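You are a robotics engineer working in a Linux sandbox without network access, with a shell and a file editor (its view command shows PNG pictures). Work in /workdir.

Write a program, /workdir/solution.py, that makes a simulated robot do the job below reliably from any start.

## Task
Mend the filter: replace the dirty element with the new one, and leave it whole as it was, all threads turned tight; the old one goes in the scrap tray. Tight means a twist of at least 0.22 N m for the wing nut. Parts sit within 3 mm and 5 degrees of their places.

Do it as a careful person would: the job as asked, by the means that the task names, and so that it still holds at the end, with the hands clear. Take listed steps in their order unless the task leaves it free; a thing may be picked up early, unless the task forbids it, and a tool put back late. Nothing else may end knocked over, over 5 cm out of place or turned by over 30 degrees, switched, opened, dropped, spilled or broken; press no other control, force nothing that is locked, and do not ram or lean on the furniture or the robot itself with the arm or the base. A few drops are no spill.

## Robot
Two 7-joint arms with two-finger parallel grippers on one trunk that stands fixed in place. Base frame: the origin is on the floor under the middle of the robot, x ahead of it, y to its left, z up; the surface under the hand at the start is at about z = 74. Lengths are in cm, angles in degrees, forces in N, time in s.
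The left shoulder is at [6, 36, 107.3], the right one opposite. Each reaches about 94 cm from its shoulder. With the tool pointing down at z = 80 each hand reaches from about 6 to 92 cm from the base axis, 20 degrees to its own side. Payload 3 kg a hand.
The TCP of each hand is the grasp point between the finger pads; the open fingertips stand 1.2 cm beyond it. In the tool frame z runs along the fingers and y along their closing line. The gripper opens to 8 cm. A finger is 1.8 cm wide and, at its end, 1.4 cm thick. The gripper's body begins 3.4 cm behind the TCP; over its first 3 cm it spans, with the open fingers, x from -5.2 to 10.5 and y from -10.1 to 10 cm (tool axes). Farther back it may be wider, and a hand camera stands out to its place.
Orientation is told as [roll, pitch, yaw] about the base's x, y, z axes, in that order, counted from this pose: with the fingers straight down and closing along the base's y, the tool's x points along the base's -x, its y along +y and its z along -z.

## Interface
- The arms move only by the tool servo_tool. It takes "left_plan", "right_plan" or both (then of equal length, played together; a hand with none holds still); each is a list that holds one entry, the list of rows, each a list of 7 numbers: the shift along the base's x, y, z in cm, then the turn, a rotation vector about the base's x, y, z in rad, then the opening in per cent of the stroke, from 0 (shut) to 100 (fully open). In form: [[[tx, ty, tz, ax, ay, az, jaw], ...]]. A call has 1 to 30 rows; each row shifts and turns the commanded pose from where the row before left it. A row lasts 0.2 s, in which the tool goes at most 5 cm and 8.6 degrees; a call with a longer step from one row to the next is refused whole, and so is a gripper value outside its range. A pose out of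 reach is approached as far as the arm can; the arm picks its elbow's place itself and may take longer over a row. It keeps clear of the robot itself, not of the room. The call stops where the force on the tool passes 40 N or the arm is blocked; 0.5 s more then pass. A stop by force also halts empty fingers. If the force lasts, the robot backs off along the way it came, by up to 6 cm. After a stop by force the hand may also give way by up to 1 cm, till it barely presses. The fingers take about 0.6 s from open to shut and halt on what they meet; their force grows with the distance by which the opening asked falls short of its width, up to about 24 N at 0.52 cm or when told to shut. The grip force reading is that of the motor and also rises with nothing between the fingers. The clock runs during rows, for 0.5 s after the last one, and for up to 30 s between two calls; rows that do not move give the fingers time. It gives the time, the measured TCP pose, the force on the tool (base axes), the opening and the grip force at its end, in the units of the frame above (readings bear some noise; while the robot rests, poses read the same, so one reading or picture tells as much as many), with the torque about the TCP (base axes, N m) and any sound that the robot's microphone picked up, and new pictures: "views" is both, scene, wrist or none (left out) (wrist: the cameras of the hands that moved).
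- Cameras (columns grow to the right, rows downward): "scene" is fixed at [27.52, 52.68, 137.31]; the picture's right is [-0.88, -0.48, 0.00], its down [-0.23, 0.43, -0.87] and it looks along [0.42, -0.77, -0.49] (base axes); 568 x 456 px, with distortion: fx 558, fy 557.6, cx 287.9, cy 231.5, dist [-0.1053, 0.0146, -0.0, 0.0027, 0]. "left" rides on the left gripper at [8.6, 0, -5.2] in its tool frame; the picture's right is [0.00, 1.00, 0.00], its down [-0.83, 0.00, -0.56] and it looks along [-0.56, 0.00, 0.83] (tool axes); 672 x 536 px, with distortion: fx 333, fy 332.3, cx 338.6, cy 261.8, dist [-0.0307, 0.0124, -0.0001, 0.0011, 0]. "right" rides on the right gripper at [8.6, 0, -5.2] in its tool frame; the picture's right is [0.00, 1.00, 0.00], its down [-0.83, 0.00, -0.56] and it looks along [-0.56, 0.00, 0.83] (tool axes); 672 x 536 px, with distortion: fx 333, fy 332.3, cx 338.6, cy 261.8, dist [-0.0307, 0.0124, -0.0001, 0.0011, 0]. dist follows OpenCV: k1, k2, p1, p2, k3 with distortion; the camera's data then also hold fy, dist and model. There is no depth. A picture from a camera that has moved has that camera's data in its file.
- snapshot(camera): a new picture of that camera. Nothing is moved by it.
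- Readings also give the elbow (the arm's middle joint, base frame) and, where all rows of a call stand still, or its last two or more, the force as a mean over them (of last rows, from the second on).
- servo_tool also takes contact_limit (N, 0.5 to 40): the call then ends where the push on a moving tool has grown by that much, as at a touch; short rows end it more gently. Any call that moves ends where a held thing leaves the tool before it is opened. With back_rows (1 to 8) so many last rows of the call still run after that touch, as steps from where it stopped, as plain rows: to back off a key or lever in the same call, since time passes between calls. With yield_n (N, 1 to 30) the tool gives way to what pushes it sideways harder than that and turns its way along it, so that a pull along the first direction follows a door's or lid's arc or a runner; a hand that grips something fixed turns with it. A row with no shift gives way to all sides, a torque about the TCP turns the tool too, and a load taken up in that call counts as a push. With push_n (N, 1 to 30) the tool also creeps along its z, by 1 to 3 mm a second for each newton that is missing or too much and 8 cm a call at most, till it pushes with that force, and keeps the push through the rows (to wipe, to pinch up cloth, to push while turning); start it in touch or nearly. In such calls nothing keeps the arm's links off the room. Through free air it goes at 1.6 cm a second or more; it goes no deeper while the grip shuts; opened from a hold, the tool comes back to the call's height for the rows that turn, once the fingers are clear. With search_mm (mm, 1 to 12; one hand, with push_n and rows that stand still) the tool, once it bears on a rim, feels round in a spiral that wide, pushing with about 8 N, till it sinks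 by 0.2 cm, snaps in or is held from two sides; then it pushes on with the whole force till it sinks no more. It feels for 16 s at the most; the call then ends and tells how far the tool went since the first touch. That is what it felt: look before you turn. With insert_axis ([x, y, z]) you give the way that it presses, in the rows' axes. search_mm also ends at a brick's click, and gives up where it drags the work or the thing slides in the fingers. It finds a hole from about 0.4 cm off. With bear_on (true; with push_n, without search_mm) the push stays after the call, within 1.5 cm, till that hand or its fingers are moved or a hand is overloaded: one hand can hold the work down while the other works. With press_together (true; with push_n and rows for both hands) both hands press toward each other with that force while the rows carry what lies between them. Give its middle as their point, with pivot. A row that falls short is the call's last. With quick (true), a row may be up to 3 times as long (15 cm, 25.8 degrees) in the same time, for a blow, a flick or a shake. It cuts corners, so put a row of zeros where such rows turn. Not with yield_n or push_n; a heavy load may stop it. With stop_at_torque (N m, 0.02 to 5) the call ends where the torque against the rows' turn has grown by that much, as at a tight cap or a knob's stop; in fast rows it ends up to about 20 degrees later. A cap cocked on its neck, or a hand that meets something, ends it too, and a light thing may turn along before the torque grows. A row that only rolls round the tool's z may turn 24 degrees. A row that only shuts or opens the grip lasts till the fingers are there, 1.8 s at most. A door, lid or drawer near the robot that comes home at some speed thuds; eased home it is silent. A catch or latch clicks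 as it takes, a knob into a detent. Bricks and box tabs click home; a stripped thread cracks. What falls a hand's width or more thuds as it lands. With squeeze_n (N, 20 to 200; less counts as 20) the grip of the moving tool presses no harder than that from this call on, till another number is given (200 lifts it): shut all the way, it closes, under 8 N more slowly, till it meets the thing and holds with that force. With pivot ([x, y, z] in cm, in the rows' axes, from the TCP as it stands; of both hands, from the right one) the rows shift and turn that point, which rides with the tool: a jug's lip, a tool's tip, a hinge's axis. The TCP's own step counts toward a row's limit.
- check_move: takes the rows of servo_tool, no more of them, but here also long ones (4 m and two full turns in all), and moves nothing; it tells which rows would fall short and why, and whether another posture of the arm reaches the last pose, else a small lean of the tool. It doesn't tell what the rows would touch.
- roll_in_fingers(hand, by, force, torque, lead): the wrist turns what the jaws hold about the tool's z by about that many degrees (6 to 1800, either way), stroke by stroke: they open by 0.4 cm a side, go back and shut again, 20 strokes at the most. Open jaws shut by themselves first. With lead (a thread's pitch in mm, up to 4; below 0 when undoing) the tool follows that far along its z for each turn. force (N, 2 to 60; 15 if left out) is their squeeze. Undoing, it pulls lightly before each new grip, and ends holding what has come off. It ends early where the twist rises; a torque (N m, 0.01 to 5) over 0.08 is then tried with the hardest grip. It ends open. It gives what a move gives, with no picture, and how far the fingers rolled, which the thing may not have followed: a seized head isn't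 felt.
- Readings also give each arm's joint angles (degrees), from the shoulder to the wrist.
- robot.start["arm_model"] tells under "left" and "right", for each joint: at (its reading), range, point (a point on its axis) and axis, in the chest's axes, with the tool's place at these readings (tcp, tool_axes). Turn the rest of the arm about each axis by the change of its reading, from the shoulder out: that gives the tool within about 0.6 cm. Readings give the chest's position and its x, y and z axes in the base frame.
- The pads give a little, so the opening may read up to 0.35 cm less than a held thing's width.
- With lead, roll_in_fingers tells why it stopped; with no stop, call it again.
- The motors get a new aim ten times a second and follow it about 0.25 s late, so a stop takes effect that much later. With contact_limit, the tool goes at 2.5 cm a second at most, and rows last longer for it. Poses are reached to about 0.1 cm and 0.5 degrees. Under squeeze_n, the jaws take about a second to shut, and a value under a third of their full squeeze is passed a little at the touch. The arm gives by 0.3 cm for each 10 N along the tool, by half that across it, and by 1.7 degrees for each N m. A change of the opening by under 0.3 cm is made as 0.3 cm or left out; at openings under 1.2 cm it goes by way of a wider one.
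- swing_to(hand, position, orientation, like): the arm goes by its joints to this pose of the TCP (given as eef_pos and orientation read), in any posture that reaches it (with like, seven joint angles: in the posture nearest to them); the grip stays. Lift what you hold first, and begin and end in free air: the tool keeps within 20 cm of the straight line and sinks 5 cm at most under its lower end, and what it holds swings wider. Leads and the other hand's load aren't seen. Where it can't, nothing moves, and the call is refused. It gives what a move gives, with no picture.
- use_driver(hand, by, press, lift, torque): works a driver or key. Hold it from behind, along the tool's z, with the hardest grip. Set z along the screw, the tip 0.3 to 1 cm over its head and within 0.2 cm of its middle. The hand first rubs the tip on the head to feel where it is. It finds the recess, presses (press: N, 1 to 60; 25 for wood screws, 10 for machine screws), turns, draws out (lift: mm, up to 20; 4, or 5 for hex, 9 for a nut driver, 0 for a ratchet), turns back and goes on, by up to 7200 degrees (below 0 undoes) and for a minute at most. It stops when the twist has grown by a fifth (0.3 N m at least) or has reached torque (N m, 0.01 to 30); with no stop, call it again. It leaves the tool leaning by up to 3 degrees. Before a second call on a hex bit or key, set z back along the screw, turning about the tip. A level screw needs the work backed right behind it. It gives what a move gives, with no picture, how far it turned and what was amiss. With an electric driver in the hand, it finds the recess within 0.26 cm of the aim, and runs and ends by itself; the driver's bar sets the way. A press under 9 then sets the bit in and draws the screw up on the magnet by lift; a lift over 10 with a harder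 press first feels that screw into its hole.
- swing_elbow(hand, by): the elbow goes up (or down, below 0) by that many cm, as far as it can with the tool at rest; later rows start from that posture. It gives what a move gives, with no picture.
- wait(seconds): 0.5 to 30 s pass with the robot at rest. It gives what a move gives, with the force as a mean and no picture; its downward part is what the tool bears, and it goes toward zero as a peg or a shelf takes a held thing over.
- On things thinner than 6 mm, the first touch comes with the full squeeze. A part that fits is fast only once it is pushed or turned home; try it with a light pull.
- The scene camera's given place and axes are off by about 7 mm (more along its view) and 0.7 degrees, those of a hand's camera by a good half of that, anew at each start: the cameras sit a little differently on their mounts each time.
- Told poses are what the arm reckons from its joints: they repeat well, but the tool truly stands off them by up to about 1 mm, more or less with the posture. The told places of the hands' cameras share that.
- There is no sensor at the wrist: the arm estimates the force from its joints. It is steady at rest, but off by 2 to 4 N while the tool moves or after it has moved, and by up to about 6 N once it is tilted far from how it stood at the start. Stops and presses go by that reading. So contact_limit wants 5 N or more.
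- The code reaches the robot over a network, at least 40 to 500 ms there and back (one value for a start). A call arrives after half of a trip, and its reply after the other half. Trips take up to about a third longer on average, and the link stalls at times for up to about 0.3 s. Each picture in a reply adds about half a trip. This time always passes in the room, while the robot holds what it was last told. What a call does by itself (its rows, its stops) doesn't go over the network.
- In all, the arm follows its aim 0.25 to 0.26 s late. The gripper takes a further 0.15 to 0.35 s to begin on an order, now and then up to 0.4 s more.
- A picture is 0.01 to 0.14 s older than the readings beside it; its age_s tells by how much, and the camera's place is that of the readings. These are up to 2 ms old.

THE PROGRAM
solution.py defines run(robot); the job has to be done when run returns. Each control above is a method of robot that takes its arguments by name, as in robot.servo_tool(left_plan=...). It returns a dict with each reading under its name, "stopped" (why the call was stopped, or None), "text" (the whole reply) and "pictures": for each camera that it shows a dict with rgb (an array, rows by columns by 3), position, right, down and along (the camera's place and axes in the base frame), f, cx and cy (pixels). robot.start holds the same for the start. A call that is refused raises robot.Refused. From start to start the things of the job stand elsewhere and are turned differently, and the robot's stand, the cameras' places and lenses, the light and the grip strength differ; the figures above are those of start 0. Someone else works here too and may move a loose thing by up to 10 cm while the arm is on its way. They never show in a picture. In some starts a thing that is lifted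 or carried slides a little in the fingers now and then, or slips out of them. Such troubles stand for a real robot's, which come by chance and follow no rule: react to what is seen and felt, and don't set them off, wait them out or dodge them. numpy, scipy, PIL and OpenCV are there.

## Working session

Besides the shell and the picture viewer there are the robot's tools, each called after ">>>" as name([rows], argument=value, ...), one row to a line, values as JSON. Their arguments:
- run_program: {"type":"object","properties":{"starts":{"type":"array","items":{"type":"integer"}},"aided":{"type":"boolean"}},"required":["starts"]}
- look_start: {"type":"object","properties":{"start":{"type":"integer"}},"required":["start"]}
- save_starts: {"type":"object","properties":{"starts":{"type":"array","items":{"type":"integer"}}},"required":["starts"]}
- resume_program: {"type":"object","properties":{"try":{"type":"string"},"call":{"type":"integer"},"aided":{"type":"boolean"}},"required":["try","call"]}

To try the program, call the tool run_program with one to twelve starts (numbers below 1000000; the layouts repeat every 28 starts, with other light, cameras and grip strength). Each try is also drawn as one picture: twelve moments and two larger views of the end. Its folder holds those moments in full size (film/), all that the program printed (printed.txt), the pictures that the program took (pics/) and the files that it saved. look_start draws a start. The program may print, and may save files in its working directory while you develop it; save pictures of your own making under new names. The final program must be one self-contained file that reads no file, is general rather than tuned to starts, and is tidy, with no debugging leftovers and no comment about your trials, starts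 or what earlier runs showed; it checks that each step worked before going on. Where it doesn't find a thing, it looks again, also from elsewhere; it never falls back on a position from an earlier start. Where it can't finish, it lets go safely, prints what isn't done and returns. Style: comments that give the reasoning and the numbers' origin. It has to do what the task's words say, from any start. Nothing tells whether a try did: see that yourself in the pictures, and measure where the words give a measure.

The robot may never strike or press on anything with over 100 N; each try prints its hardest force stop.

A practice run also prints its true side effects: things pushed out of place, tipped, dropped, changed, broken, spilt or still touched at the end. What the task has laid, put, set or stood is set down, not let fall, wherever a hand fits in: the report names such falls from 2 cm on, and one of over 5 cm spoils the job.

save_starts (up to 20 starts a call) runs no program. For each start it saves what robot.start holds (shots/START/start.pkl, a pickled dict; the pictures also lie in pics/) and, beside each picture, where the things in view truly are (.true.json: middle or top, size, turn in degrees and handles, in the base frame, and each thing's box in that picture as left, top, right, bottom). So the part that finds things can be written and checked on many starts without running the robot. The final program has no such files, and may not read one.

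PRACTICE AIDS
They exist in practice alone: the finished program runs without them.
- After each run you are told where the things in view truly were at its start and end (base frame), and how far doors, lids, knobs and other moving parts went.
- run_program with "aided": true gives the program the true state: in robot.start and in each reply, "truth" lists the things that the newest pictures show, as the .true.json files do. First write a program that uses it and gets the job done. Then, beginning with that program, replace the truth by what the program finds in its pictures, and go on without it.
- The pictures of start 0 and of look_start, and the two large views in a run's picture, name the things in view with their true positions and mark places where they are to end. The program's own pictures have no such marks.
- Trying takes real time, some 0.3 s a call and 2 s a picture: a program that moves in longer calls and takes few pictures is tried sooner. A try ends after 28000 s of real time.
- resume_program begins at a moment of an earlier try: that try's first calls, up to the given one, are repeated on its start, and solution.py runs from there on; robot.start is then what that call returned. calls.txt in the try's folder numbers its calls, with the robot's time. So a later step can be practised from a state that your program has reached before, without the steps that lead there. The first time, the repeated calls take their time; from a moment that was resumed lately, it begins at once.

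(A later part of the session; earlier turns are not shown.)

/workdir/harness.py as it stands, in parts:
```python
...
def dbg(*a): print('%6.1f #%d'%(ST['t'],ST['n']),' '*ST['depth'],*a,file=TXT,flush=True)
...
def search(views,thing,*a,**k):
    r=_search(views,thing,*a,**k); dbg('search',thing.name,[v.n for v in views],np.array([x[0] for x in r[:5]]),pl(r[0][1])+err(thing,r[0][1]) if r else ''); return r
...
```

```bash
cd /workdir && for s in 36 32 34; do sed -n '/ tighten/,$p' runs/023_start$s/dbg.txt | grep -E 'roll|confirm wing|take' | sed -E 's/ +/ /g; s/F \[[^]]*\]//' | cut -c1-170; echo; done
```

```text
 522.6 #362 take wing nut Grasp(pose=array([ 71.97, 10. , 90.47, -66.19, 0. ]), width=1.8, proper=True)
 523.9 #364 >confirm wing nut pic 71 ag 0.77 [71.98 9.99 88.92] tilt 0.1 hx -67 hz -33 ERR [-0.01 -0.01 0.02] true tilt 0 yaw 114.0
 527.0 #368 >confirm wing nut pic 72 ag 0.78 [71.97 10.04 88.92] tilt 0.1 hx -67 hz -33 ERR [-0.03 0.04 0.02] true tilt 0 yaw 114.0
 529.6 #370 >take left gap 1.75 [ 71.98 10.04 90.51 -66.6 0. ] 
 531.3 #371 roll -90 [ 72.03 10.01 90.47 -156.6 0.1 ]  Tz -0.02 1.75
 540.0 #375 roll -180 [ 71.95 10. 90.01 -156.7 0.1 ]  Tz 0.01 1.78
 649.9 #419 roll -180 [ 71.97 10.01 89.73 -86.3 -0.1 ]  Tz 0.04 1.78
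 650.7 #420 roll -5 [ 71.97 9.99 89.73 -90.6 -0.1 ]  Tz 0.24 1.78
 651.5 #421 roll -5 [ 71.97 9.99 89.73 -95.6 -0.1 ]  Tz 0.06 1.78
 652.2 #422 roll -5 [ 71.97 9.99 89.73 -100.6 -0.1 ]  Tz -0.03 1.78
 653.0 #423 roll -5 [ 71.97 9.99 89.73 -105.3 0. ]  Tz 0.06 1.78
 653.8 #424 roll -5 [ 71.97 9.99 89.73 -110. 0. ]  Tz 0.24 1.78
 654.6 #425 roll -5 [ 71.97 9.99 89.73 -114.6 0. ]  Tz 0.47 1.78
 655.4 #426 roll -5 [ 71.97 10. 89.73 -119.5 0. ]  Tz 0.72 1.78
 659.3 #430 >confirm wing nut pic 73 ag 0.78 [71.97 10. 88.16] tilt 0.1 hx -83 hz -90 ERR [-0.03 -0.01 -0.04] true tilt 0 yaw 97.0

 889.7 #547 take wing nut Grasp(pose=array([ 67.07, -10.02, 90.48, 69.4 , 0. ]), width=1.8, proper=True)
 891.4 #549 >confirm wing nut pic 109 ag 0.78 [ 67.06 -10.05 88.93] tilt 0.2 hx 69 hz 158 ERR [ 0.05 -0.05 0.02] true tilt 0 yaw -110.0
 895.1 #553 >confirm wing nut pic 110 ag 0.79 [ 67.03 -10.03 88.93] tilt 0.2 hx 69 hz 158 ERR [ 0.02 -0.03 0.02] true tilt 0 yaw -110.0
 897.9 #555 >take right gap 1.78 [ 67.03 -10.06 90.46 69. 0.1 ] 
 899.9 #556 roll -91 [ 67.03 -10.01 90.44 -22.2 0. ]  Tz -0.12 1.78
 908.7 #560 roll -180 [ 67.06 -10.06 90.29 -22.3 0. ]  Tz 0.12 1.78
1023.6 #604 roll -180 [ 67.11 -10.03 89.68 17.8 -0.1 ]  Tz -0.22 1.82
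1024.6 #605 roll -5 [ 67.1 -10.03 89.67 13.5 -0.1 ]  Tz 0.09 1.82
1025.5 #606 roll -5 [ 67.08 -10.03 89.68 9.5 -0.1 ]  Tz 0.83 1.85
1030.0 #610 >confirm wing nut pic 111 ag 0.76 [ 67.08 -10.01 88.19] tilt 0.1 hx 47 hz -177 ERR [ 0.08 -0.01 -0.01] true tilt 0 yaw -132.0

 454.5 #294 take wing nut Grasp(pose=array([57.02, -5. , 90.48, 77.82, 0. ]), width=1.8, proper=True)
 455.8 #296 >confirm wing nut pic 62 ag 0.81 [57.01 -5.04 88.93] tilt 0.1 hx 78 hz 159 ERR [ 0. -0.04 0.03] true tilt 0 yaw -102.0
 459.1 #300 >confirm wing nut pic 63 ag 0.85 [57. -5.03 88.93] tilt 0.1 hx 78 hz 159 ERR [-0. -0.03 0.03] true tilt 0 yaw -102.0
 461.6 #302 >take right gap 1.79 [57.01 -5. 90.45 77.9 0. ] 
 463.3 #303 roll -92 [ 56.98 -4.95 90.42 -14. -0.1 ]  Tz 0.09 1.79
 472.4 #307 roll -180 [ 57.09 -4.98 90.26 -13.8 -0.1 ]  Tz 0.03 1.79
 584.1 #351 roll -180 [56.98 -5.01 89.73 37.3 0.2 ]  Tz -0.11 1.82
 584.9 #352 roll -5 [57. -5. 89.73 33.4 0.3 ]  Tz 0.44 1.82
 585.7 #353 roll -5 [57. -5. 89.73 28.5 0.3 ]  Tz 0.66 1.82
 586.5 #354 roll -5 [57.01 -4.99 89.73 23.9 0.3 ]  Tz 0.62 1.84
 587.4 #355 roll -5 [57.01 -4.99 89.73 19.2 0.3 ]  Tz 0.88 1.85
 591.6 #359 >confirm wing nut pic 64 ag 0.76 [57.03 -4.99 88.2 ] tilt 0.3 hx 57 hz 45 ERR [ 0.03 0.02 -0. ] true tilt 0 yaw -123.0
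```

```bash
cd /workdir && for r in runs/0{15,16,19,21,23}_start*; do echo -n "${r#runs/} "; grep -E 'search (leaflet|filter) ' $r/dbg.txt | sed -E 's/.*search (l|f)[a-z]* \[[0-9]*\] \[([0-9.]*).*/\1\2/' | tr '\n' ' '; grep '>calibrate' $r/dbg.txt | sed -E 's/.* ag ([0-9.]*).*/c\1/' | tr '\n' ' '; echo; done | awk '{k=$1; sub(/.*start/,"",k); if(!(k in s)){s[k]=1; print}}'; cat > t_ag.py <<'E'
import re,glob,numpy as np,collections
D=collections.defaultdict(list)
for f in sorted(glob.glob('runs/0[1-9][0-9]_start*/dbg.txt')):
    if int(f[5:8])<16: continue
    for l in open(f):
        m=re.search(r'>confirm (.*) pic (\d+) ag ([\d.]+)',l)
        if m: D[m[1]].append((float(m[3]),f[5:-8],m[2]))
        m=re.search(r'>check_grip pic (\d+) ag ([\d.]+).*gap (\d)',l)
        if m and int(f[5:8])>16: D['grip'+m[3]].append((float(m[2]),f[5:-8],m[1]))
for k,v in D.items(): v.sort(); print(k,len(v),np.percentile([x[0] for x in v],[5,50]),v[:4])
E
python3 t_ag.py
```

```text
015_start0 f0.79 f0.75 l0.36 l l0.65 l0.61 c0.64 c0.61 
015_start1 f0.77 f0.76 l0.63 l0.39 l0.67 l0.64 c0.63 c0.61 
015_start10 f0.77 f0.69 l0.65 l0.62 l0.64 l0.69 c0.62 c0.60 
015_start11 f0.77 f0.75 l0.63 l0.25 l0.66 l0.67 c0.62 c0.62 
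015_start12 f0.71 f0.79 l0.69 l0.64 l0.7 l0.65 c0.61 c0.62 
015_start3 f0.83 f0.8 l0.45 l0.62 l0.68 l0.53 c0.61 c0.62 
015_start4 f0.79 f0.78 l0.57 l0.15 l0.66 l0.65 c0.63 c0.62 
015_start5 f0.77 f0.65 l0.54 l0.64 l0.63 l0.69 c0.60 c0.60 
015_start6 f0.69 f0.78 l0.61 l0.36 l0.63 l0.67 c0.60 c0.62 
015_start7 f0.75 f0.76 l0.65 l0.33 l0.64 l0.22 c0.59 c0.61 
015_start8 f0.72 f0.8 l0.1 l0.57 l0.7 l0.67 c0.65 c0.59 
015_start9 f0.78 f0.75 l0.64 l0.63 l0.68 l0.69 c0.61 c0.62 
016_start13 f0.86 f0.85 l0.64 l0.63 l0.68 l0.66 c0.62 c0.62 
016_start14 f0.95 f0.82 l0.57 l0.52 l0.64 l0.65 c0.64 c0.61 
016_start15 f0.8 f0.8 l0.58 l0.69 l0.66 l0.64 c0.62 c0.63 
016_start16 f0.76 f0.77 l0.6 l0.42 l0.62 l0.67 c0.61 c0.62 
016_start17 f0.82 f0.8 l0.65 l0.69 l0.64 l0.65 c0.62 c0.63 
016_start18 f0.79 f0.7 l0.63 l0.71 l0.68 l0.65 c0.62 c0.62 
019_start22 f0.83 f0.8 l0.66 l0.66 l0.65 l0.61 c0.65 c0.62 
019_start23 f0.75 f0.74 l0.67 l0.14 l0.67 l0.72 c0.61 c0.63 
019_start24 f0.77 f0.79 l0.61 l0.65 l0.7 l0.62 c0.63 c0.63 
019_start25 f0.79 f0.76 l0.67 l0.56 l0.65 l0.66 c0.60 c0.60 
019_start26 f0.79 f0.78 l0.18 l0.62 l0.69 l0.65 c0.61 c0.63 
019_start27 f0.68 f0.65 l0.67 l0.63 l0.66 l0.66 c0.60 c0.59 
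021_start28 f0.77 f0.74 l0.4 l0.15 l0.65 l0.65 c0.63 c0.61 
021_start29 f0.77 f0.76 l0.26 l0.39 l0.65 l0.62 c0.64 c0.62 
021_start30 f0.7 f0.77 l0.23 l0.56 l0.63 l0.1 c0.61 c0.58 
021_start31 f0.8 f0.8 l0.45 l0.13 l0.66 l0.56 c0.62 c0.64 
023_start32 f0.79 f0.78 l0.58 l0.12 l0.69 l0.64 c0.62 c0.62 
023_start33 f0.77 f0.65 l0.56 l0.65 l0.65 l0.66 c0.61 c0.61 
023_start34 f0.7 f0.79 l0.63 l0.7 l0.65 l0.68 c0.60 c0.63 
023_start35 f0.75 f0.75 l0.65 l0.33 l0.66 l0.1 c0.60 c0.60 
023_start36 f0.74 f0.8 l0.09 l0.61 l0.68 l0.7 c0.66 c0.62 
023_start37 f0.81 f0.74 l0.66 l0.61 l0.69 l0.71 c0.63 c0.60 
023_start38 f0.8 f0.7 l0.68 l0.62 l0.64 l0.67 c0.62 c0.62 
023_start39 f0.8 f0.78 l0.62 l0.11 l0.65 l0.61 c0.60 c0.59 
wing nut 428 [0.6335 0.78  ] [(0.22, '016_start14', '44'), (0.22, '016_start14', '52'), (0.37, '023_start32', '98'), (0.51, '021_start17', '24')]
bowl 332 [0.57 0.75] [(0.43, '019_start24', '83'), (0.43, '023_start32', '81'), (0.48, '023_start23', '86'), (0.49, '023_start32', '82')]
new element 213 [0.52 0.82] [(0.4, '016_start17', '40'), (0.44, '020_start14', '73'), (0.45, '019_start25', '96'), (0.46, '019_start25', '87')]
scrap tray 170 [0.5  0.72] [(0.39, '021_start13', '107'), (0.41, '016_start14', '43'), (0.41, '016_start14', '51'), (0.41, '021_start13', '123')]
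dirty element 258 [0.4485 0.71  ] [(0.27, '023_start35', '66'), (0.29, '020_start13', '57'), (0.3, '021_start27', '60'), (0.32, '021_start31', '54')]
grip1 48 [0.737 0.86 ] [(0.56, '021_start18', '59'), (0.7, '023_start39', '104'), (0.73, '023_start39', '31'), (0.75, '020_start26', '12')]
grip2 53 [0.762 0.91 ] [(0.72, '019_start22', '16'), (0.74, '021_start27', '71'), (0.75, '021_start30', '79'), (0.77, '023_start39', '100')]
grip5 54 [0.586 0.87 ] [(0.4, '021_start23', '19'), (0.5, '021_start28', '66'), (0.56, '023_start39', '92'), (0.6, '023_start34', '48')]
grip4 1 [0.89 0.89] [(0.89, '019_start22', '71')]
```

```bash
cd /workdir && cat build.sh && wc -l src/*.py && cat src/p1.py src/p2.py
```

```text
#!/bin/bash
# build.sh            -> final;  build.sh t -> with logging;  build.sh f "names" prob seed -> forced drops
cat src/p*.py > solution.py
[ -n "$1" ] && cat harness.py >> solution.py
[ "$1" = f ] && { echo "WHICH='$2'; PROB=$3; SEED=$4" >> solution.py; cat force.py >> solution.py; }
python3 -m py_compile solution.py
  183 src/p1.py
  205 src/p2.py
   83 src/p3.py
  177 src/p4.py
  223 src/p5.py
  456 src/p6.py
 1327 total
"""Change the element of an oil filter.

The wing nut is screwed off and set aside, the bowl is set aside, the dirty element goes into
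the scrap tray, the new one onto the rod, the bowl back over it, and the nut is turned tight.

Every part is found by fitting its outline to pictures of the hand cameras, and is looked at
again just before the fingers shut. A part that has slipped out is searched for, stood up if
it has fallen over, and taken again.

Lengths are in cm, angles in degrees unless a name says otherwise, forces in N.
"""
import itertools
from collections import namedtuple
from contextlib import suppress

import cv2
import numpy as np
from scipy.ndimage import maximum_filter1d
from scipy.spatial import ConvexHull, cKDTree
from scipy.spatial.transform import Rotation

TABLE = 74.0                    # height of the bench, from the job's description
UP = np.array([0.0, 0.0, 1.0])

# Heights on the filter, measured on it above the bench.
SEAT = TABLE + 4.4              # floor of the cup that carries element and bowl
NUT_SEAT = SEAT + 9.8           # top of the seated bowl's neck
ROD_TOP = TABLE + 15.5
PITCH = 0.125                   # M8 thread
THREAD = 0.7                    # the nut's rise from tight to free


class Mishap(Exception):
    """An attempt went wrong; the step can be tried again after a new look."""


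class Trouble(Exception):
    """The job cannot be finished."""


# ---------------------------------------------------------------------------------- geometry

def turn(yaw, tilt=0.0, spin=0.0):
    """Rotation by spin about z, then tilt about y, then yaw about z."""
    return Rotation.from_euler("ZYZ", [yaw, tilt, spin], degrees=True).as_matrix()


def first(items):
    return items[0]


def wrap(angle, period=360.0):
    return (angle + period / 2) % period - period / 2


def heading(vector):
    return float(np.degrees(np.arctan2(vector[1], vector[0])))


def apart(a, b):
    """Distance on the bench's plane."""
    return float(np.hypot(a[0] - b[0], a[1] - b[1]))


def at_height(point, z):
    return np.array([point[0], point[1], z], float)


def lathe(profile, sides=48):
    """Corners of a solid of revolution, from (radius, z) pairs."""
    angles = np.arange(sides) * 2 * np.pi / sides
    return np.array([[r * np.cos(a), r * np.sin(a), z] for r, z in profile for a in angles])


def box(xs, ys, zs):
    return np.array(list(itertools.product(xs, ys, zs)), float)


def skin(corners, spacing=0.7):
    """Points that cover the surface of a convex solid."""
    points = []
    for a, b, c in corners[ConvexHull(corners).simplices]:
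        n = int(max(np.linalg.norm(b - a), np.linalg.norm(c - a)) / spacing * 1.5) + 1
        u, v = np.mgrid[:n + 1, :n + 1].reshape(2, -1) / n
        points.append((a + u[:, None] * (b - a) + v[:, None] * (c - a))[u + v <= 1.0001])
    points = np.concatenate(points)
    return points[np.unique(np.round(points / spacing), axis=0, return_index=True)[1]]


class Place(namedtuple("Place", "origin axes")):
    """Where a thing is: the middle of its foot, and its axes (z from foot to top)."""

    def of(self, points):
        return np.asarray(points) @ self.axes.T + self.origin

    def then(self, inner):
        return Place(self.of(inner.origin), self.axes @ inner.axes)

    def inverse(self):
        return Place(-self.origin @ self.axes, self.axes.T)

    @property
    def tilt(self):
        return float(np.degrees(np.arccos(np.clip(self.axes[2, 2], -1, 1))))


class Thing:
    """A thing of the job: its outline as convex solids, its colour, and its last known place."""

    def __init__(self, name, colour, solids, walls=None):
        self.name, self.colour, self.solids = name, colour, solids
        self.corners = np.concatenate(solids)
        self.height = self.corners[:, 2].max()
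        self.walls = walls or solids
        self.skin = np.concatenate([skin(s) for s in self.walls])
        self.middle = (self.corners.min(0) + self.corners.max(0)) * [0.5, 0.5, 0.46]    # all are foot-heavy
        self.width = np.sqrt(ConvexHull(self.corners).area / 4)     # root of the mean outline's area
        self.upright = self.attitudes = [turn(yaw) for yaw in range(-90, 90, 15)]
        self.place = None                                   # None while it is held or missing


Hold = namedtuple("Hold", "height width")       # a point on a part's axis, and its width there


class Part(Thing):
    """A thing that is carried. pinch is how it is held from above when it stands, holds is
    where it can be held when it has fallen over; up to a tilt of sway it rocks back on its foot."""

    def __init__(self, name, colour, solids, pinch, holds, sway, winged=False, reversible=False):
        super().__init__(name, colour, solids)
        self.pinch, self.holds, self.sway = pinch, holds, sway
        self.winged, self.reversible = winged, reversible
        self.upright = [turn(yaw) for yaw in range(0, 180 if winged else 1, 30)]
        self.attitudes = self.upright + [turn(yaw, tilt, 90) for tilt in (45, 90, 130) for yaw in range(0, 360, 30)]
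        self.attitudes += [axes @ turn(0, 180) for axes in self.upright]

    def flipped(self):
        """Its place with foot and top swapped."""
        return self.place.then(Place(UP * self.height, turn(0, 180)))


# The parts' shapes, measured in close pictures and with the finger gap.
WING = [(0.85, 0.14), (1.6, 0.55), (2.29, 1.3), (2.4, 2.0), (2.12, 2.4), (1.51, 2.31), (0.85, 1.33)]
NUT = [lathe([(0.91, 0), (0.91, 1.29)], 24)] + [
    np.array([[side * x, y, z] for x, z in WING for y in (-0.23, 0.23)]) for side in (1, -1)]
SHOULDER = [(3.78, 6.9), (3.72, 7.3), (3.5, 7.72), (2.7, 8.1), (1.4, 8.35)]
NECK = lathe([(1.42, 8.2), (1.42, 9.8)])
BOWL = [lathe([(3.78, 0)] + SHOULDER), NECK]
BOWL_IN_CUP = [lathe([(3.78, 0.5)] + SHOULDER), NECK]       # the cup hides the rim
ELEMENT = [lathe([(2.8, 0), (2.8, 7.2)])]
TRAY = [box((-6.5, 6.5), (-7.5, 7.5), (0, 3.5))]
TRAY_FLOOR = 0.4
TRAY_WALLS = ([box((6.0 * s, 6.5 * s), (-7.5, 7.5), (0, 3.5)) for s in (1, -1)]
              + [box((-6.5, 6.5), (7.0 * s, 7.5 * s), (0, 3.5)) for s in (1, -1)])
PLATE = [box((-6, 6), (-8, 8), (0, 0.8))]
HEAD = PLATE + [
    np.concatenate([lathe([(4.6, 0.8), (4.6, 4.0)], 16), box((-1.2, 1.2), (-6.6, 6.6), (0.8, 3.4))]),
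    box((-0.9, 0.9), (-8.6, 8.6), (1.0, 2.9)),              # the two ports
    lathe([(0.9, 4.0), (0.9, 11.2)], 8),                    # stand pipe and rod
    lathe([(0.4, 11.2), (0.4, ROD_TOP - TABLE)], 8),
    *(box((3.8, 4.3), (-1.1, 1.1), (4.0, 5.1)) @ turn(yaw) for yaw in range(0, 360, 30))]    # the cup's lip
# The leaflet is an A3 board that leans back from its front edge, with a prop behind it.
LEAFLET = [np.concatenate([box((0, 0.1), (-21, 21), (0,)), box((14.2, 14.3), (-21, 21), (26.6,))])]
LEAFLET_ROOM = [np.concatenate([box((-0.5, 20), (-21.5, 21.5), (0,)), box((14,), (-21.5, 21.5), (27.5,))])]

# The gripper in the tool's frame: body and camera as described, and the wrist behind them.
GRIPPER = [np.concatenate([box((-2.5, 2.5), (-10.2, 10.2), (-3.4,)), box((-5.2, 3.5), (-10.3, 10.3), (-4.3, -11))]),
           np.concatenate([box((6.5, 10.7), (-2.5, 2.5), (-3.9, -8.5)), box((3,), (-1, 1), (-9, -12))]),
           lathe([(5.5, -11), (7.5, -16), (7.5, -28)], 12)]
WRIST_BEND = box((0, 15.5), (-7, 7), (-14.5, -28))          # stands out toward the shoulder


def finger_solids(gap):
    """Both fingers in the tool's frame: pads as described, shanks widening to the body."""
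    solids = []
    for s in (1, -1):
        inner, outer = s * gap / 2, s * (gap / 2 + 1.4)
        solids.append(box((-0.9, 0.9), (inner, outer), (-1.0, 1.2)))
        solids.append(np.concatenate([box((-0.9, 0.9), (inner + s * 0.8, outer + s * 0.4), (-0.2,)),
                                      box((-1.1, 1.1), (inner + s * 1.0, outer + s * 1.4), (-3.6,))]))
    return solids


# ------------------------------------------------------------------------------------ vision

def ramp(x, zero, one):
    return np.clip((x - zero) / (one - zero), 0, 1)


class View:
    """One picture with its camera. mount is the camera's true seat against the told one
    (shift and rotation vector in its own axes); blind marks what the hand itself hides."""

    def __init__(self, picture, mount, tool=None, gap=8.0):
        self.told = Place(np.array(picture["position"], float),
                          np.array([picture[k] for k in ("right", "down", "along")], float).T)
        self.focal = np.array([picture["f"], picture.get("fy", picture["f"])])
        self.centre = np.array([picture["cx"], picture["cy"]])
        self.dist = np.array(picture.get("dist", np.zeros(5)), float)
        self.seat(mount)
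        # The grey bench fills most of every picture, so it serves as the white balance.
        rgb = cv2.GaussianBlur(np.asarray(picture["rgb"], np.float32), (0, 0), 0.8)
        sample = rgb[:340:4, ::4].reshape(-1, 3)
        grey = sample[(sample.min(1) > 45) & (sample.max(1) < 1.45 * sample.min(1))]
        self.rgb = rgb / (np.median(grey, axis=0) if len(grey) else np.float32(128))
        self.masks = {}
        self.blind = np.zeros(rgb.shape[:2], np.uint8)
        if tool is not None:
            self.blind = cv2.dilate(self.outline(finger_solids(gap), tool), np.ones((25, 25)))
            self.blind[485:] = 1                            # the gripper's body

    def seat(self, mount):
        self.camera = self.told.then(Place(mount[:3], Rotation.from_rotvec(mount[3:]).as_matrix()))

    def project(self, points):
        q = (points - self.camera.origin) @ self.camera.axes
        x, y = np.moveaxis(q[..., :2] / np.maximum(q[..., 2:], 0.3), -1, 0)
        r2 = np.minimum(x * x + y * y, 2.0)                 # the lens model ends at the corners
        k1, k2, p1, p2, k3 = self.dist
        k = 1 + r2 * (k1 + r2 * (k2 + r2 * k3))
        xc, yc = np.clip(x, -2, 2), np.clip(y, -2, 2)
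        return np.stack([x * k + 2 * p1 * xc * yc + p2 * (r2 + 2 * xc * xc),
                         y * k + p1 * (r2 + 2 * yc * yc) + 2 * p2 * xc * yc], -1) * self.focal + self.centre

    def ray(self, pixel):
        flat = np.array([[(pixel - self.centre) / self.focal]])
        x, y = cv2.undistortPoints(flat, np.eye(3), self.dist).ravel()
        ray = self.camera.axes @ [x, y, 1.0]
        return ray / np.linalg.norm(ray)

    def outline(self, solids, place):
        image = np.zeros(self.rgb.shape[:2], np.uint8)
        for solid in solids:
            pixels = np.clip(self.project(place.of(solid)), -2000, 2000)
            cv2.fillConvexPoly(image, cv2.convexHull(np.round(pixels * 16).astype(np.int32)), 1, shift=4)
        return image

    def mask(self, colour):
        """How well each pixel has that colour, 0 to 1. The bounds lie between the parts'
        colours, told as log(red/green), log(green/blue) and log(brightness/bench)."""
        if colour not in self.masks:
            log = np.log(self.rgb + 0.03)
            a, b, light = log[..., 0] - log[..., 1], log[..., 1] - log[..., 2], log.max(2)

            def dark():             # the darker a pixel, the less its hue can be trusted
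                return (ramp(light, -0.55, -0.8) * ramp(a, -0.22, -0.1) * ramp(b, -0.25, -0.12)
                        * ramp(a - 1.5 * np.maximum(b, 0) - 0.4 * ramp(light, -1.2, -1.7), 0.4, 0.2))

            def orange():
                return ramp(b, 0.15, 0.35) * ramp(a - 0.3 * b, -0.04, 0.04) * ramp(a - 0.7 * b, 0.1, 0)

            rules = {
                "green": lambda: ramp(a, -0.1, -0.22) * ramp(b, 0, 0.08) * ramp(b + 0.6 * a, 0.45, 0.25),
                "brass": lambda: (ramp(b, 0.18, 0.4) * ramp(a - 0.3 * b, 0.12, 0.04)
                                  * ramp(a + 0.35 * b, -0.08, 0.05)),
                "pleats": lambda: orange() * ramp(b, 0.55, 0.75),
                "fresh": lambda: np.minimum(orange() + dark(), 1),
                "dirty": lambda: dark() * ramp(b, 0.9, 0.7),
                "red": lambda: ramp(a, 0.3, 0.5) * ramp(b - 0.25 * a, 0.15, 0.05),
                "blue": lambda: ramp(a, -0.1, -0.2) * ramp(b, -0.08, -0.18) * ramp(light, -1.3, -1.0),
                "white": lambda: ramp(light, 0.15, 0.3) * ramp(np.abs(a) + np.abs(b), 0.35, 0.25),
            }
            self.masks[colour] = rules[colour]().astype(np.float32)
        return self.masks[colour]


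def sample(image, pixels, outside=0):
    pixels = np.asarray(pixels, np.float32)
    return cv2.remap(image, pixels[..., 0], pixels[..., 1], cv2.INTER_LINEAR,
                     borderMode=cv2.BORDER_CONSTANT, borderValue=outside)


def rim_points(view, thing, place):
    """Points of the thing that lie on its outline (own frame), with outward normals in the picture."""
    hulls = []
    for solid in thing.solids:
        pixels = np.clip(view.project(place.of(solid)), -2000, 2000)
        order = cv2.convexHull(pixels.astype(np.float32), returnPoints=False).ravel()
        step = np.roll(pixels[order], -1, axis=0) - pixels[order]
        length = np.linalg.norm(step, axis=1) + 1e-9
        hulls.append((solid[order], pixels[order], step[:, ::-1] * [1, -1] / length[:, None], length))
    spacing = np.clip(sum(h[3].sum() for h in hulls) / 160, 2.0, 10.0)
    points, normals = [], []
    for i, (corners, _, normal, length) in enumerate(hulls):
        ends = np.cumsum(length)
        along = np.arange(spacing / 2, ends[-1], spacing)
        edge = np.searchsorted(ends, along)
        rest = ((ends[edge] - along) / length[edge])[:, None]
        mine = corners[edge] * rest + np.roll(corners, -1, axis=0)[edge] * (1 - rest)
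        pixels = view.project(place.of(mine))
        free = np.ones(len(mine), bool)
        for j, (_, starts, others, _) in enumerate(hulls):
            if j != i:
                free &= (pixels @ others.T - (starts * others).sum(1)).max(1) > 1.0
        points.append(mine[free])
        normals.append(normal[edge][free])
    return np.concatenate(points), np.concatenate(normals)


def match_edges(view, thing, place, reach, hidden):
    """Pairs points of the outline with the nearest place, up to reach pixels off, where the
    thing's colour ends. The colour picks the edge; the steepest change gives its exact place."""
    points, normals = rim_points(view, thing, place)
    pixels = view.project(place.of(points))
    if len(points):
        near = pixels[:, None] + np.array([-4, 0, 4])[:, None] * normals[:, None]
        seen = sample(hidden, near, 1).max(1) == 0
        points, normals, pixels = points[seen], normals[seen], pixels[seen]
    if not len(points):
        return points, normals, pixels, np.zeros(0)
    steps = np.arange(-reach - 4, reach + 5.0)
    lines = pixels[:, None] + steps[:, None] * normals[:, None]
    colour, rgb = sample(view.mask(thing.colour), lines), sample(view.rgb, lines)
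    ending = (colour[:, :-8] + colour[:, 2:-6] - colour[:, 6:-2] - colour[:, 8:]) / 2
    slope = np.linalg.norm(rgb[:, 2:] - rgb[:, :-2], axis=2)
    merit = np.maximum(ending, 0) * np.sqrt(slope[:, 3:-3]) / (1 + (steps[4:-4] / reach) ** 2)
    merit[sample(hidden, lines, 1)[:, 4:-4] > 0] = 0
    rows, best = np.arange(len(points)), merit.argmax(1)
    weight = ramp(ending[rows, best], 0.25, 0.7) * (merit[rows, best] > 0)
    best = best + 2 + np.stack([slope[rows, best + k] for k in (2, 3, 4)]).argmax(0)
    before, peak, after = (slope[rows, best + k] for k in (-1, 0, 1))
    shift = steps[best + 1] + np.clip((after - before) / np.maximum(4 * peak - 2 * (before + after), 1e-6), -1, 1)
    return points, normals, pixels + shift[:, None] * normals, weight


Fit = namedtuple("Fit", "places mount")
STANDING = (3, 3, 0.001, 0.001, 0.001, 30)      # how far a fit may go: x, y, z and turns about them
ROUGH = (5, 5, 0.7, 0.001, 0.001, 30)
LOOSE = (3, 3, 1.5, 20, 20, 30)


def fit(views, things, places, freedom, reaches, hidden=None, mount=None):
    """Moves the things, as one body, till their outlines lie on the pictures' edges (robust
    Gauss-Newton). With a mount, the camera's seat is fitted too."""
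    hidden = hidden or [view.blind for view in views]
    pivot = places[0].of(things[0].middle)
    spread = np.array([*freedom[:3], *np.radians(freedom[3:])])
    state = np.zeros(6)
    if mount is not None:       # the hand cameras are told to be off by about 4 mm and 0.4 degrees
        spread = np.concatenate([spread, [0.3, 0.3, 0.6], np.radians([0.4] * 3)])
        state = np.concatenate([state, mount])

    def apply(state):
        if mount is not None:
            for view in views:
                view.seat(state[6:])
        axes = Rotation.from_rotvec(state[3:6]).as_matrix()
        return [Place(pivot + state[:3] - axes @ pivot, axes).then(place) for place in places]

    for reach in reaches:
        now = apply(state)
        matches = [(view, k, *match_edges(view, thing, now[k], reach, cover))
                   for view, cover in zip(views, hidden) for k, thing in enumerate(things)]

        def misfit(state):
            moved = apply(state)
            return np.concatenate([((view.project(moved[k].of(points)) - found) * normals).sum(1)
                                   for view, k, points, normals, found, _ in matches])

        trust = np.concatenate([m[-1] for m in matches])
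        error = misfit(state)
        slopes = np.stack([(misfit(state + 1e-4 * unit) - error) / 1e-4 for unit in np.eye(len(state))], 1)
        step = np.zeros(len(state))
        for scale in (reach, reach / 2, reach / 4):
            # Neighbouring edge points err alike, so ten of them count as one pixel-true reading.
            weight = 0.1 * trust / (1 + ((error + slopes @ step) / scale) ** 2) ** 2
            step = -np.linalg.solve(slopes.T @ (slopes * weight[:, None]) + np.diag(spread ** -2.0),
                                    slopes.T @ (weight * error) + state / spread ** 2)
        state = state + step
    return Fit(apply(state), state[6:])


def agreement(views, thing, place, hidden=None, within=1.5):
    """The share of the visible outline that lies on an edge of the thing's colour, times the
    share of the inside that has this colour. Near 1 for a true place."""
    on_edge = rim = whole = coloured = area = 0.0
    for view, cover in zip(views, hidden or [view.blind for view in views]):
        points, normals, found, weight = match_edges(view, thing, place, int(2 * within) + 1, cover)
        off = ((view.project(place.of(points)) - found) * normals).sum(1)
        on_edge += (weight * np.exp(-0.5 * (off / within) ** 2)).sum()
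        rim += len(points)
        whole += len(rim_points(view, thing, place)[0])
        inside = view.outline(thing.solids, place) > cover
        coloured += view.mask(thing.colour)[inside].sum()
        area += inside.sum()
    return on_edge / max(rim, 0.4 * whole, 30) * coloured / max(area, 1)
```

```bash
cd /workdir && cat src/p3.py src/p4.py
```

```text
def hidden_by(view, others, thing, middle):
    """What the hand and the other things hide of a thing whose middle is at that point."""
    eye = view.camera.origin
    foot = max(middle[2] - thing.middle[2] + 0.3, TABLE + 1)
    cover = np.zeros_like(view.blind)
    for other in others:
        walls = [wall for wall in other.walls if other.place.of(wall)[:, 2].max() > foot
                 and apart(other.place.of(wall.mean(0)), eye) < apart(middle, eye) - 1
                 and ((other.place.of(wall) - eye) @ view.camera.axes[:, 2]).min() > 1]
        cover |= view.outline(walls, other.place)
    return view.blind | cv2.dilate(cover, np.ones((5, 5)))


def patches(view, thing):
    """Patches of the thing's colour: the ray to each, and its width at a distance of one."""
    mask = ((view.mask(thing.colour) > 0.5) > view.blind).astype(np.uint8)
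    mask = cv2.morphologyEx(mask, cv2.MORPH_CLOSE, np.ones((3, 3)))
    mask = cv2.morphologyEx(mask, cv2.MORPH_OPEN, np.ones((3, 3)))
    _, _, stats, middles = cv2.connectedComponentsWithStats(mask)
    found = []
    for area, middle in sorted(zip(stats[1:, 4], middles[1:].tolist()), reverse=True)[:20]:
        ray = view.ray(np.array(middle))
        found.append((ray, np.sqrt(area * (ray @ view.camera.axes[:, 2]) ** 3) / view.focal[0]))
    return found


def sightings(views, thing, floor):
    """Points where a patch has about the thing's size: where its ray comes down to the
    thing's height above the floor, or meets the ray of a patch in another picture."""
    seen = [[(view.camera.origin, *patch) for patch in patches(view, thing)] for view in views]
    points = []

    def sized(width, distance):
        return 0.4 < width * distance / thing.width < 1.5      # it may be half hidden

    for ones, others in itertools.combinations(seen, 2):
        for (a, u, width_a), (b, v, width_b) in itertools.product(ones, others):
            s, t = np.linalg.lstsq(np.stack([u, -v], 1), b - a, rcond=None)[0]
            miss = np.linalg.norm(a + s * u - b - t * v)
            if sized(width_a, s) and sized(width_b, t) and miss < thing.width / 4:
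                points.append((a + s * u + b + t * v) / 2)
    for a, u, width in itertools.chain(*seen):
        s = (floor + thing.middle[2] - a[2]) / min(u[2], -0.1)
        if sized(width, s):
            points.append(a + s * u)
    distinct = []
    for point in points:
        if point[2] > TABLE - 1 and all(np.linalg.norm(point - p) > thing.width / 5 for p in distinct):
            distinct.append(point)
    return distinct


def overlap(views, thing, place, hidden):
    """A quick measure of a guess: colour inside its outline against colour around it."""
    common = either = 0.0
    for view, cover in zip(views, hidden):
        outline = view.outline(thing.solids, place)
        x, y, w, h = cv2.boundingRect(outline)
        window = np.s_[max(y - h // 4, 0):y + h + h // 4:2, max(x - w // 4, 0):x + w + w // 4:2]
        seen = cover[window] == 0
        inside, colour = outline[window][seen], view.mask(thing.colour)[window][seen]
        common += (inside * colour).sum()
        either += np.maximum(inside, colour).sum()
    return common / max(either, 10)


def search(views, thing, attitudes, freedom, others=(), floor=TABLE, allowed=lambda point: True):
    """The places that the pictures suggest for the thing, as (agreement, place), the best first."""
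    guesses = []
    for point in filter(allowed, sightings(views, thing, floor)):
        hidden = [hidden_by(view, others, thing, point) for view in views]
        places = [Place(point - axes @ thing.middle, axes) for axes in attitudes]
        rated = [(overlap(views, thing, place, hidden), place, hidden) for place in places]
        guesses += sorted(rated, key=first, reverse=True)[:4 * len(views)]
    found = []
    for _, place, hidden in sorted(guesses, key=first, reverse=True)[:10 * len(views)]:
        distance = np.linalg.norm(place.origin - views[0].camera.origin)
        reach = int(np.clip(0.25 * thing.width / distance * views[0].focal[0], 6, 40))
        place = fit(views, [thing], [place], freedom, (reach, reach, reach // 2 + 1, 4, 3, 3), hidden).places[0]
        found.append((agreement(views, thing, place, hidden), place))
    return sorted(found, key=first, reverse=True)


# ------------------------------------------------------------------------------------ motion
# A pose is (x, y, z, yaw, tilt): the fingers always close along a level line, about which the
# tool tilts, camera up for a positive tilt. So every grasp can be reached from straight above.

FINGERS_DOWN = np.diag([-1.0, 1.0, -1.0])
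FACES = np.array([UP, -UP] + [turn(yaw, tilt)[:, 2] for tilt in range(30, 180, 30) for yaw in range(0, 360, 30)])
OPEN = 8.0
EMPTY = 0.2                     # a gap below this holds nothing; a wing of the nut reads 0.3
REACH = (30.0, 76.0)            # from the shoulder, at any height, with the tool pointing down
STRETCH = 13.0                  # gained at most by tilting the tool
ACROSS = 27.0                   # farther over the middle a hand would meet the parked one
AHEAD = 24.0                    # nearer than this there is only the robot's trunk


def tool_at(pose):
    return Place(np.array(pose[:3], float), turn(pose[3], pose[4]) @ FINGERS_DOWN)


def raised(pose, by):
    return pose + np.array([0, 0, by, 0, 0])


def rise_needed(solids, points, margin):
    """How far the solids, given as (corners, place), must go up to keep the margin to the bench
    and the points there and at every greater height. At 0 or below they can come straight down."""
    rise = -np.inf
    for corners, place in solids:
        placed = place.of(corners)
        low, high = placed.min(0) - margin, placed.max(0) + margin
        rise = max(rise, TABLE - low[2])
        near = points[((points[:, :2] > low[:2]) & (points[:, :2] < high[:2])).all(1)]
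        depth = (corners @ FACES.T).max(0) + margin - place.inverse().of(near) @ FACES.T
        slope = FACES @ place.axes[2] + 1e-9
        leaves, enters = (-depth / slope)[:, slope < 0].min(1), (-depth / slope)[:, slope > 0].max(1)
        rise = leaves[leaves >= enters].max(initial=rise)
    return rise


class Hand:
    """One arm with its camera. load is the part that it holds, grip that part's place in the tool."""

    def __init__(self, robot, side):
        self.robot, self.side = robot, side
        self.sign = 1 if side == "left" else -1
        self.shoulder = np.array([6.0, 36.0 * self.sign])
        self.mount = np.zeros(6)
        self.jaw = 100
        self.load = self.grip = self.rod = self.held_gap = None
        self.note(robot.start)

    def note(self, reply):
        position, angles, self.torque, self.gap, self.joints = (
            np.array(reply[f"{self.side}_{name}"], float)
            for name in ("eef_pos", "orientation", "wrist_torque", "finger_gap", "joint angles"))
        axes = Rotation.from_euler("xyz", angles, degrees=True).as_matrix() @ FINGERS_DOWN
        self.tool = Place(position, axes)
        self.pose = self.unwound([*position, heading(axes[:, 1]) - 90, heading([-axes[2, 2], axes[2, 0]])])

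    def easy_yaw(self, point):
        """The yaw that leaves the last joint in the middle of its range of 328 degrees."""
        return heading(point[:2] - self.shoulder) - 45 * self.sign

    def unwound(self, pose):
        pose = np.array(pose, float)
        pose[3] = self.easy_yaw(pose) + wrap(pose[3] - self.easy_yaw(pose))
        return pose

    def reaches(self, point, stretch=0.0):
        return (REACH[0] - stretch / 2 <= apart(point, self.shoulder) <= REACH[1] + stretch
                and point[1] * self.sign >= -ACROSS and point[0] >= AHEAD)

    def nearest(self, point):
        way = np.array([point[0], max(point[1] * self.sign, -ACROSS) * self.sign]) - self.shoulder
        return self.shoulder + way * np.clip(np.linalg.norm(way), *REACH) / np.linalg.norm(way)

    def solids(self, pose, gap, with_load=True):
        tool = tool_at(pose)
        inward = at_height(self.shoulder - pose[:2], 0) @ tool.axes
        solids = [(corners, tool) for corners in finger_solids(gap) + GRIPPER]
        solids.append((WRIST_BEND, Place(tool.origin, tool.axes @ turn(heading(inward)))))
        if self.load and with_load:
            solids += [(corners, tool.then(self.grip)) for corners in self.load.solids]
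        return solids

    def rows(self, poses):
        """The robot rounds each row, so each one also makes up for the rounding of those before."""
        rows, aim = [], self.tool
        for goal in map(tool_at, poses):
            shift = np.round(goal.origin - aim.origin, 2)
            twist = np.round(Rotation.from_matrix(goal.axes @ aim.axes.T).as_rotvec(), 3)
            aim = Place(aim.origin + shift, Rotation.from_rotvec(twist).as_matrix() @ aim.axes)
            rows.append([*shift.tolist(), *twist.tolist(), self.jaw])
        return rows

    def along(self, path, step, angle):
        """Evenly spaced poses on the way through the path's poses."""
        path = np.array([self.pose, *path])
        legs = np.diff(path, axis=0)
        lengths = np.maximum(np.linalg.norm(legs[:, :3], axis=1) / step, np.linalg.norm(legs[:, 3:], axis=1) / angle)
        marks = np.concatenate([[0], np.cumsum(lengths + 1e-9)])
        stops = np.linspace(0, marks[-1], int(np.ceil(marks[-1])) + 1)[1:]
        return np.stack([np.interp(stops, marks, column) for column in path.T], 1)

    def via(self, goal, *bends):
        """The poses on the way to the goal. The tool travels upright, as a tilted one would swing
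        the wrist out of reach."""
        if apart(goal, self.pose) < 3 and abs(goal[3] - self.pose[3]) < 10:
            return [goal]
        start, end = ([np.array([*self.nearest(pose), *pose[2:4], 0])] if abs(pose[4]) > 2 else []
                      for pose in (self.pose, goal))
        return [*start, *bends, *end, goal]

    def can(self, pose):
        """Whether the arm can go over the pose and come down to it. With the elbow up, the wrist
        lets the fingers point outward by a degree for each cm beyond 23 from the shoulder."""
        outward = -pose[4] * np.cos(np.radians(pose[3] - heading(pose[:2] - self.shoulder)))
        if (not self.reaches(pose, STRETCH) or outward > apart(pose, self.shoulder) - 23
                or abs(wrap(pose[3] - self.easy_yaw(pose))) > 155):
            return False
        pose = self.unwound(pose)
        way = self.along([raised(p, ROD_TOP - p[2]) for p in (self.pose, *self.via(pose))] + [pose], 20, 40)
        reply = self.robot.check_move(**{f"{self.side}_plan": [self.rows(way)]})
        return "every row is in reach" in reply["text"]

    def play(self, rows, **options):
        """Runs the rows; tells why they were stopped, or None."""
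        for start in range(0, len(rows), 30):
            reply = self.robot.servo_tool(**{f"{self.side}_plan": [rows[start:start + 30]]}, **options)
            self.note(reply)
            stopped = reply["stopped"] or ("out of reach" if "out of reach" in reply["text"] else None)
            if self.load and (self.gap < max(self.held_gap - 1, EMPTY) or "left the tool" in (stopped or "")):
                self.held_gap = self.gap
                raise Mishap(f"the {self.load.name} slipped")
            if stopped:
                return stopped
        return None

    def move(self, *path, step=4.0, angle=8.0):
        stopped = self.play(self.rows(self.along(path, step, angle)))
        if stopped:
            raise Mishap(f"the {self.side} arm was stopped: {stopped}")

    def lower(self, pose):
        """Goes down to the pose or to the first touch, the last centimetre at 6 mm a second.
        7 N lies safely above the force reading's error in motion."""
        slow = [raised(pose, h) for h in np.arange(1.08, -0.01, -0.12) if pose[2] + h < self.pose[2]] or [pose]
        return self.play(self.rows([*self.along(slow[:1], 4.0, 8.0), *slow[1:]]), contact_limit=7)

    def roll(self, by, rise=0.0, angle=22.5, **options):
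        """Turns the upright tool about its own axis, rising as it goes."""
        share = np.linspace(0, 1, int(abs(by) / angle) + 2)
        rises, twists = np.diff(np.round(share * rise, 2)), np.diff(np.round(share * np.radians(by), 3))
        return self.play([[0, 0, up, 0, 0, twist, self.jaw]
                          for up, twist in zip(rises.tolist(), twists.tolist())], **options)

    def set_opening(self, opening):
        self.jaw = round(float(100 * opening / OPEN))
        self.play([[0] * 6 + [self.jaw]] * 2)

    @property
    def wound_up(self):
        """With the upper arm upright, joints 1 and 3 share an axis and creep against each other
        toward their stops at 164 degrees. One long move can add 100."""
        return abs(self.joints[2]) > 60

    def unwind(self, position):
        self.note(self.robot.swing_to(hand=self.side, position=position, orientation=[0, 0, 0],
                                      like=list(self.robot.start[f"{self.side}_joint angles"])))

    def wait(self, seconds):
        self.note(self.robot.wait(seconds=seconds))

    def look(self):
        picture = self.robot.snapshot(camera=self.side)["pictures"][self.side]
        return View(picture, self.mount, self.tool, self.gap)
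```

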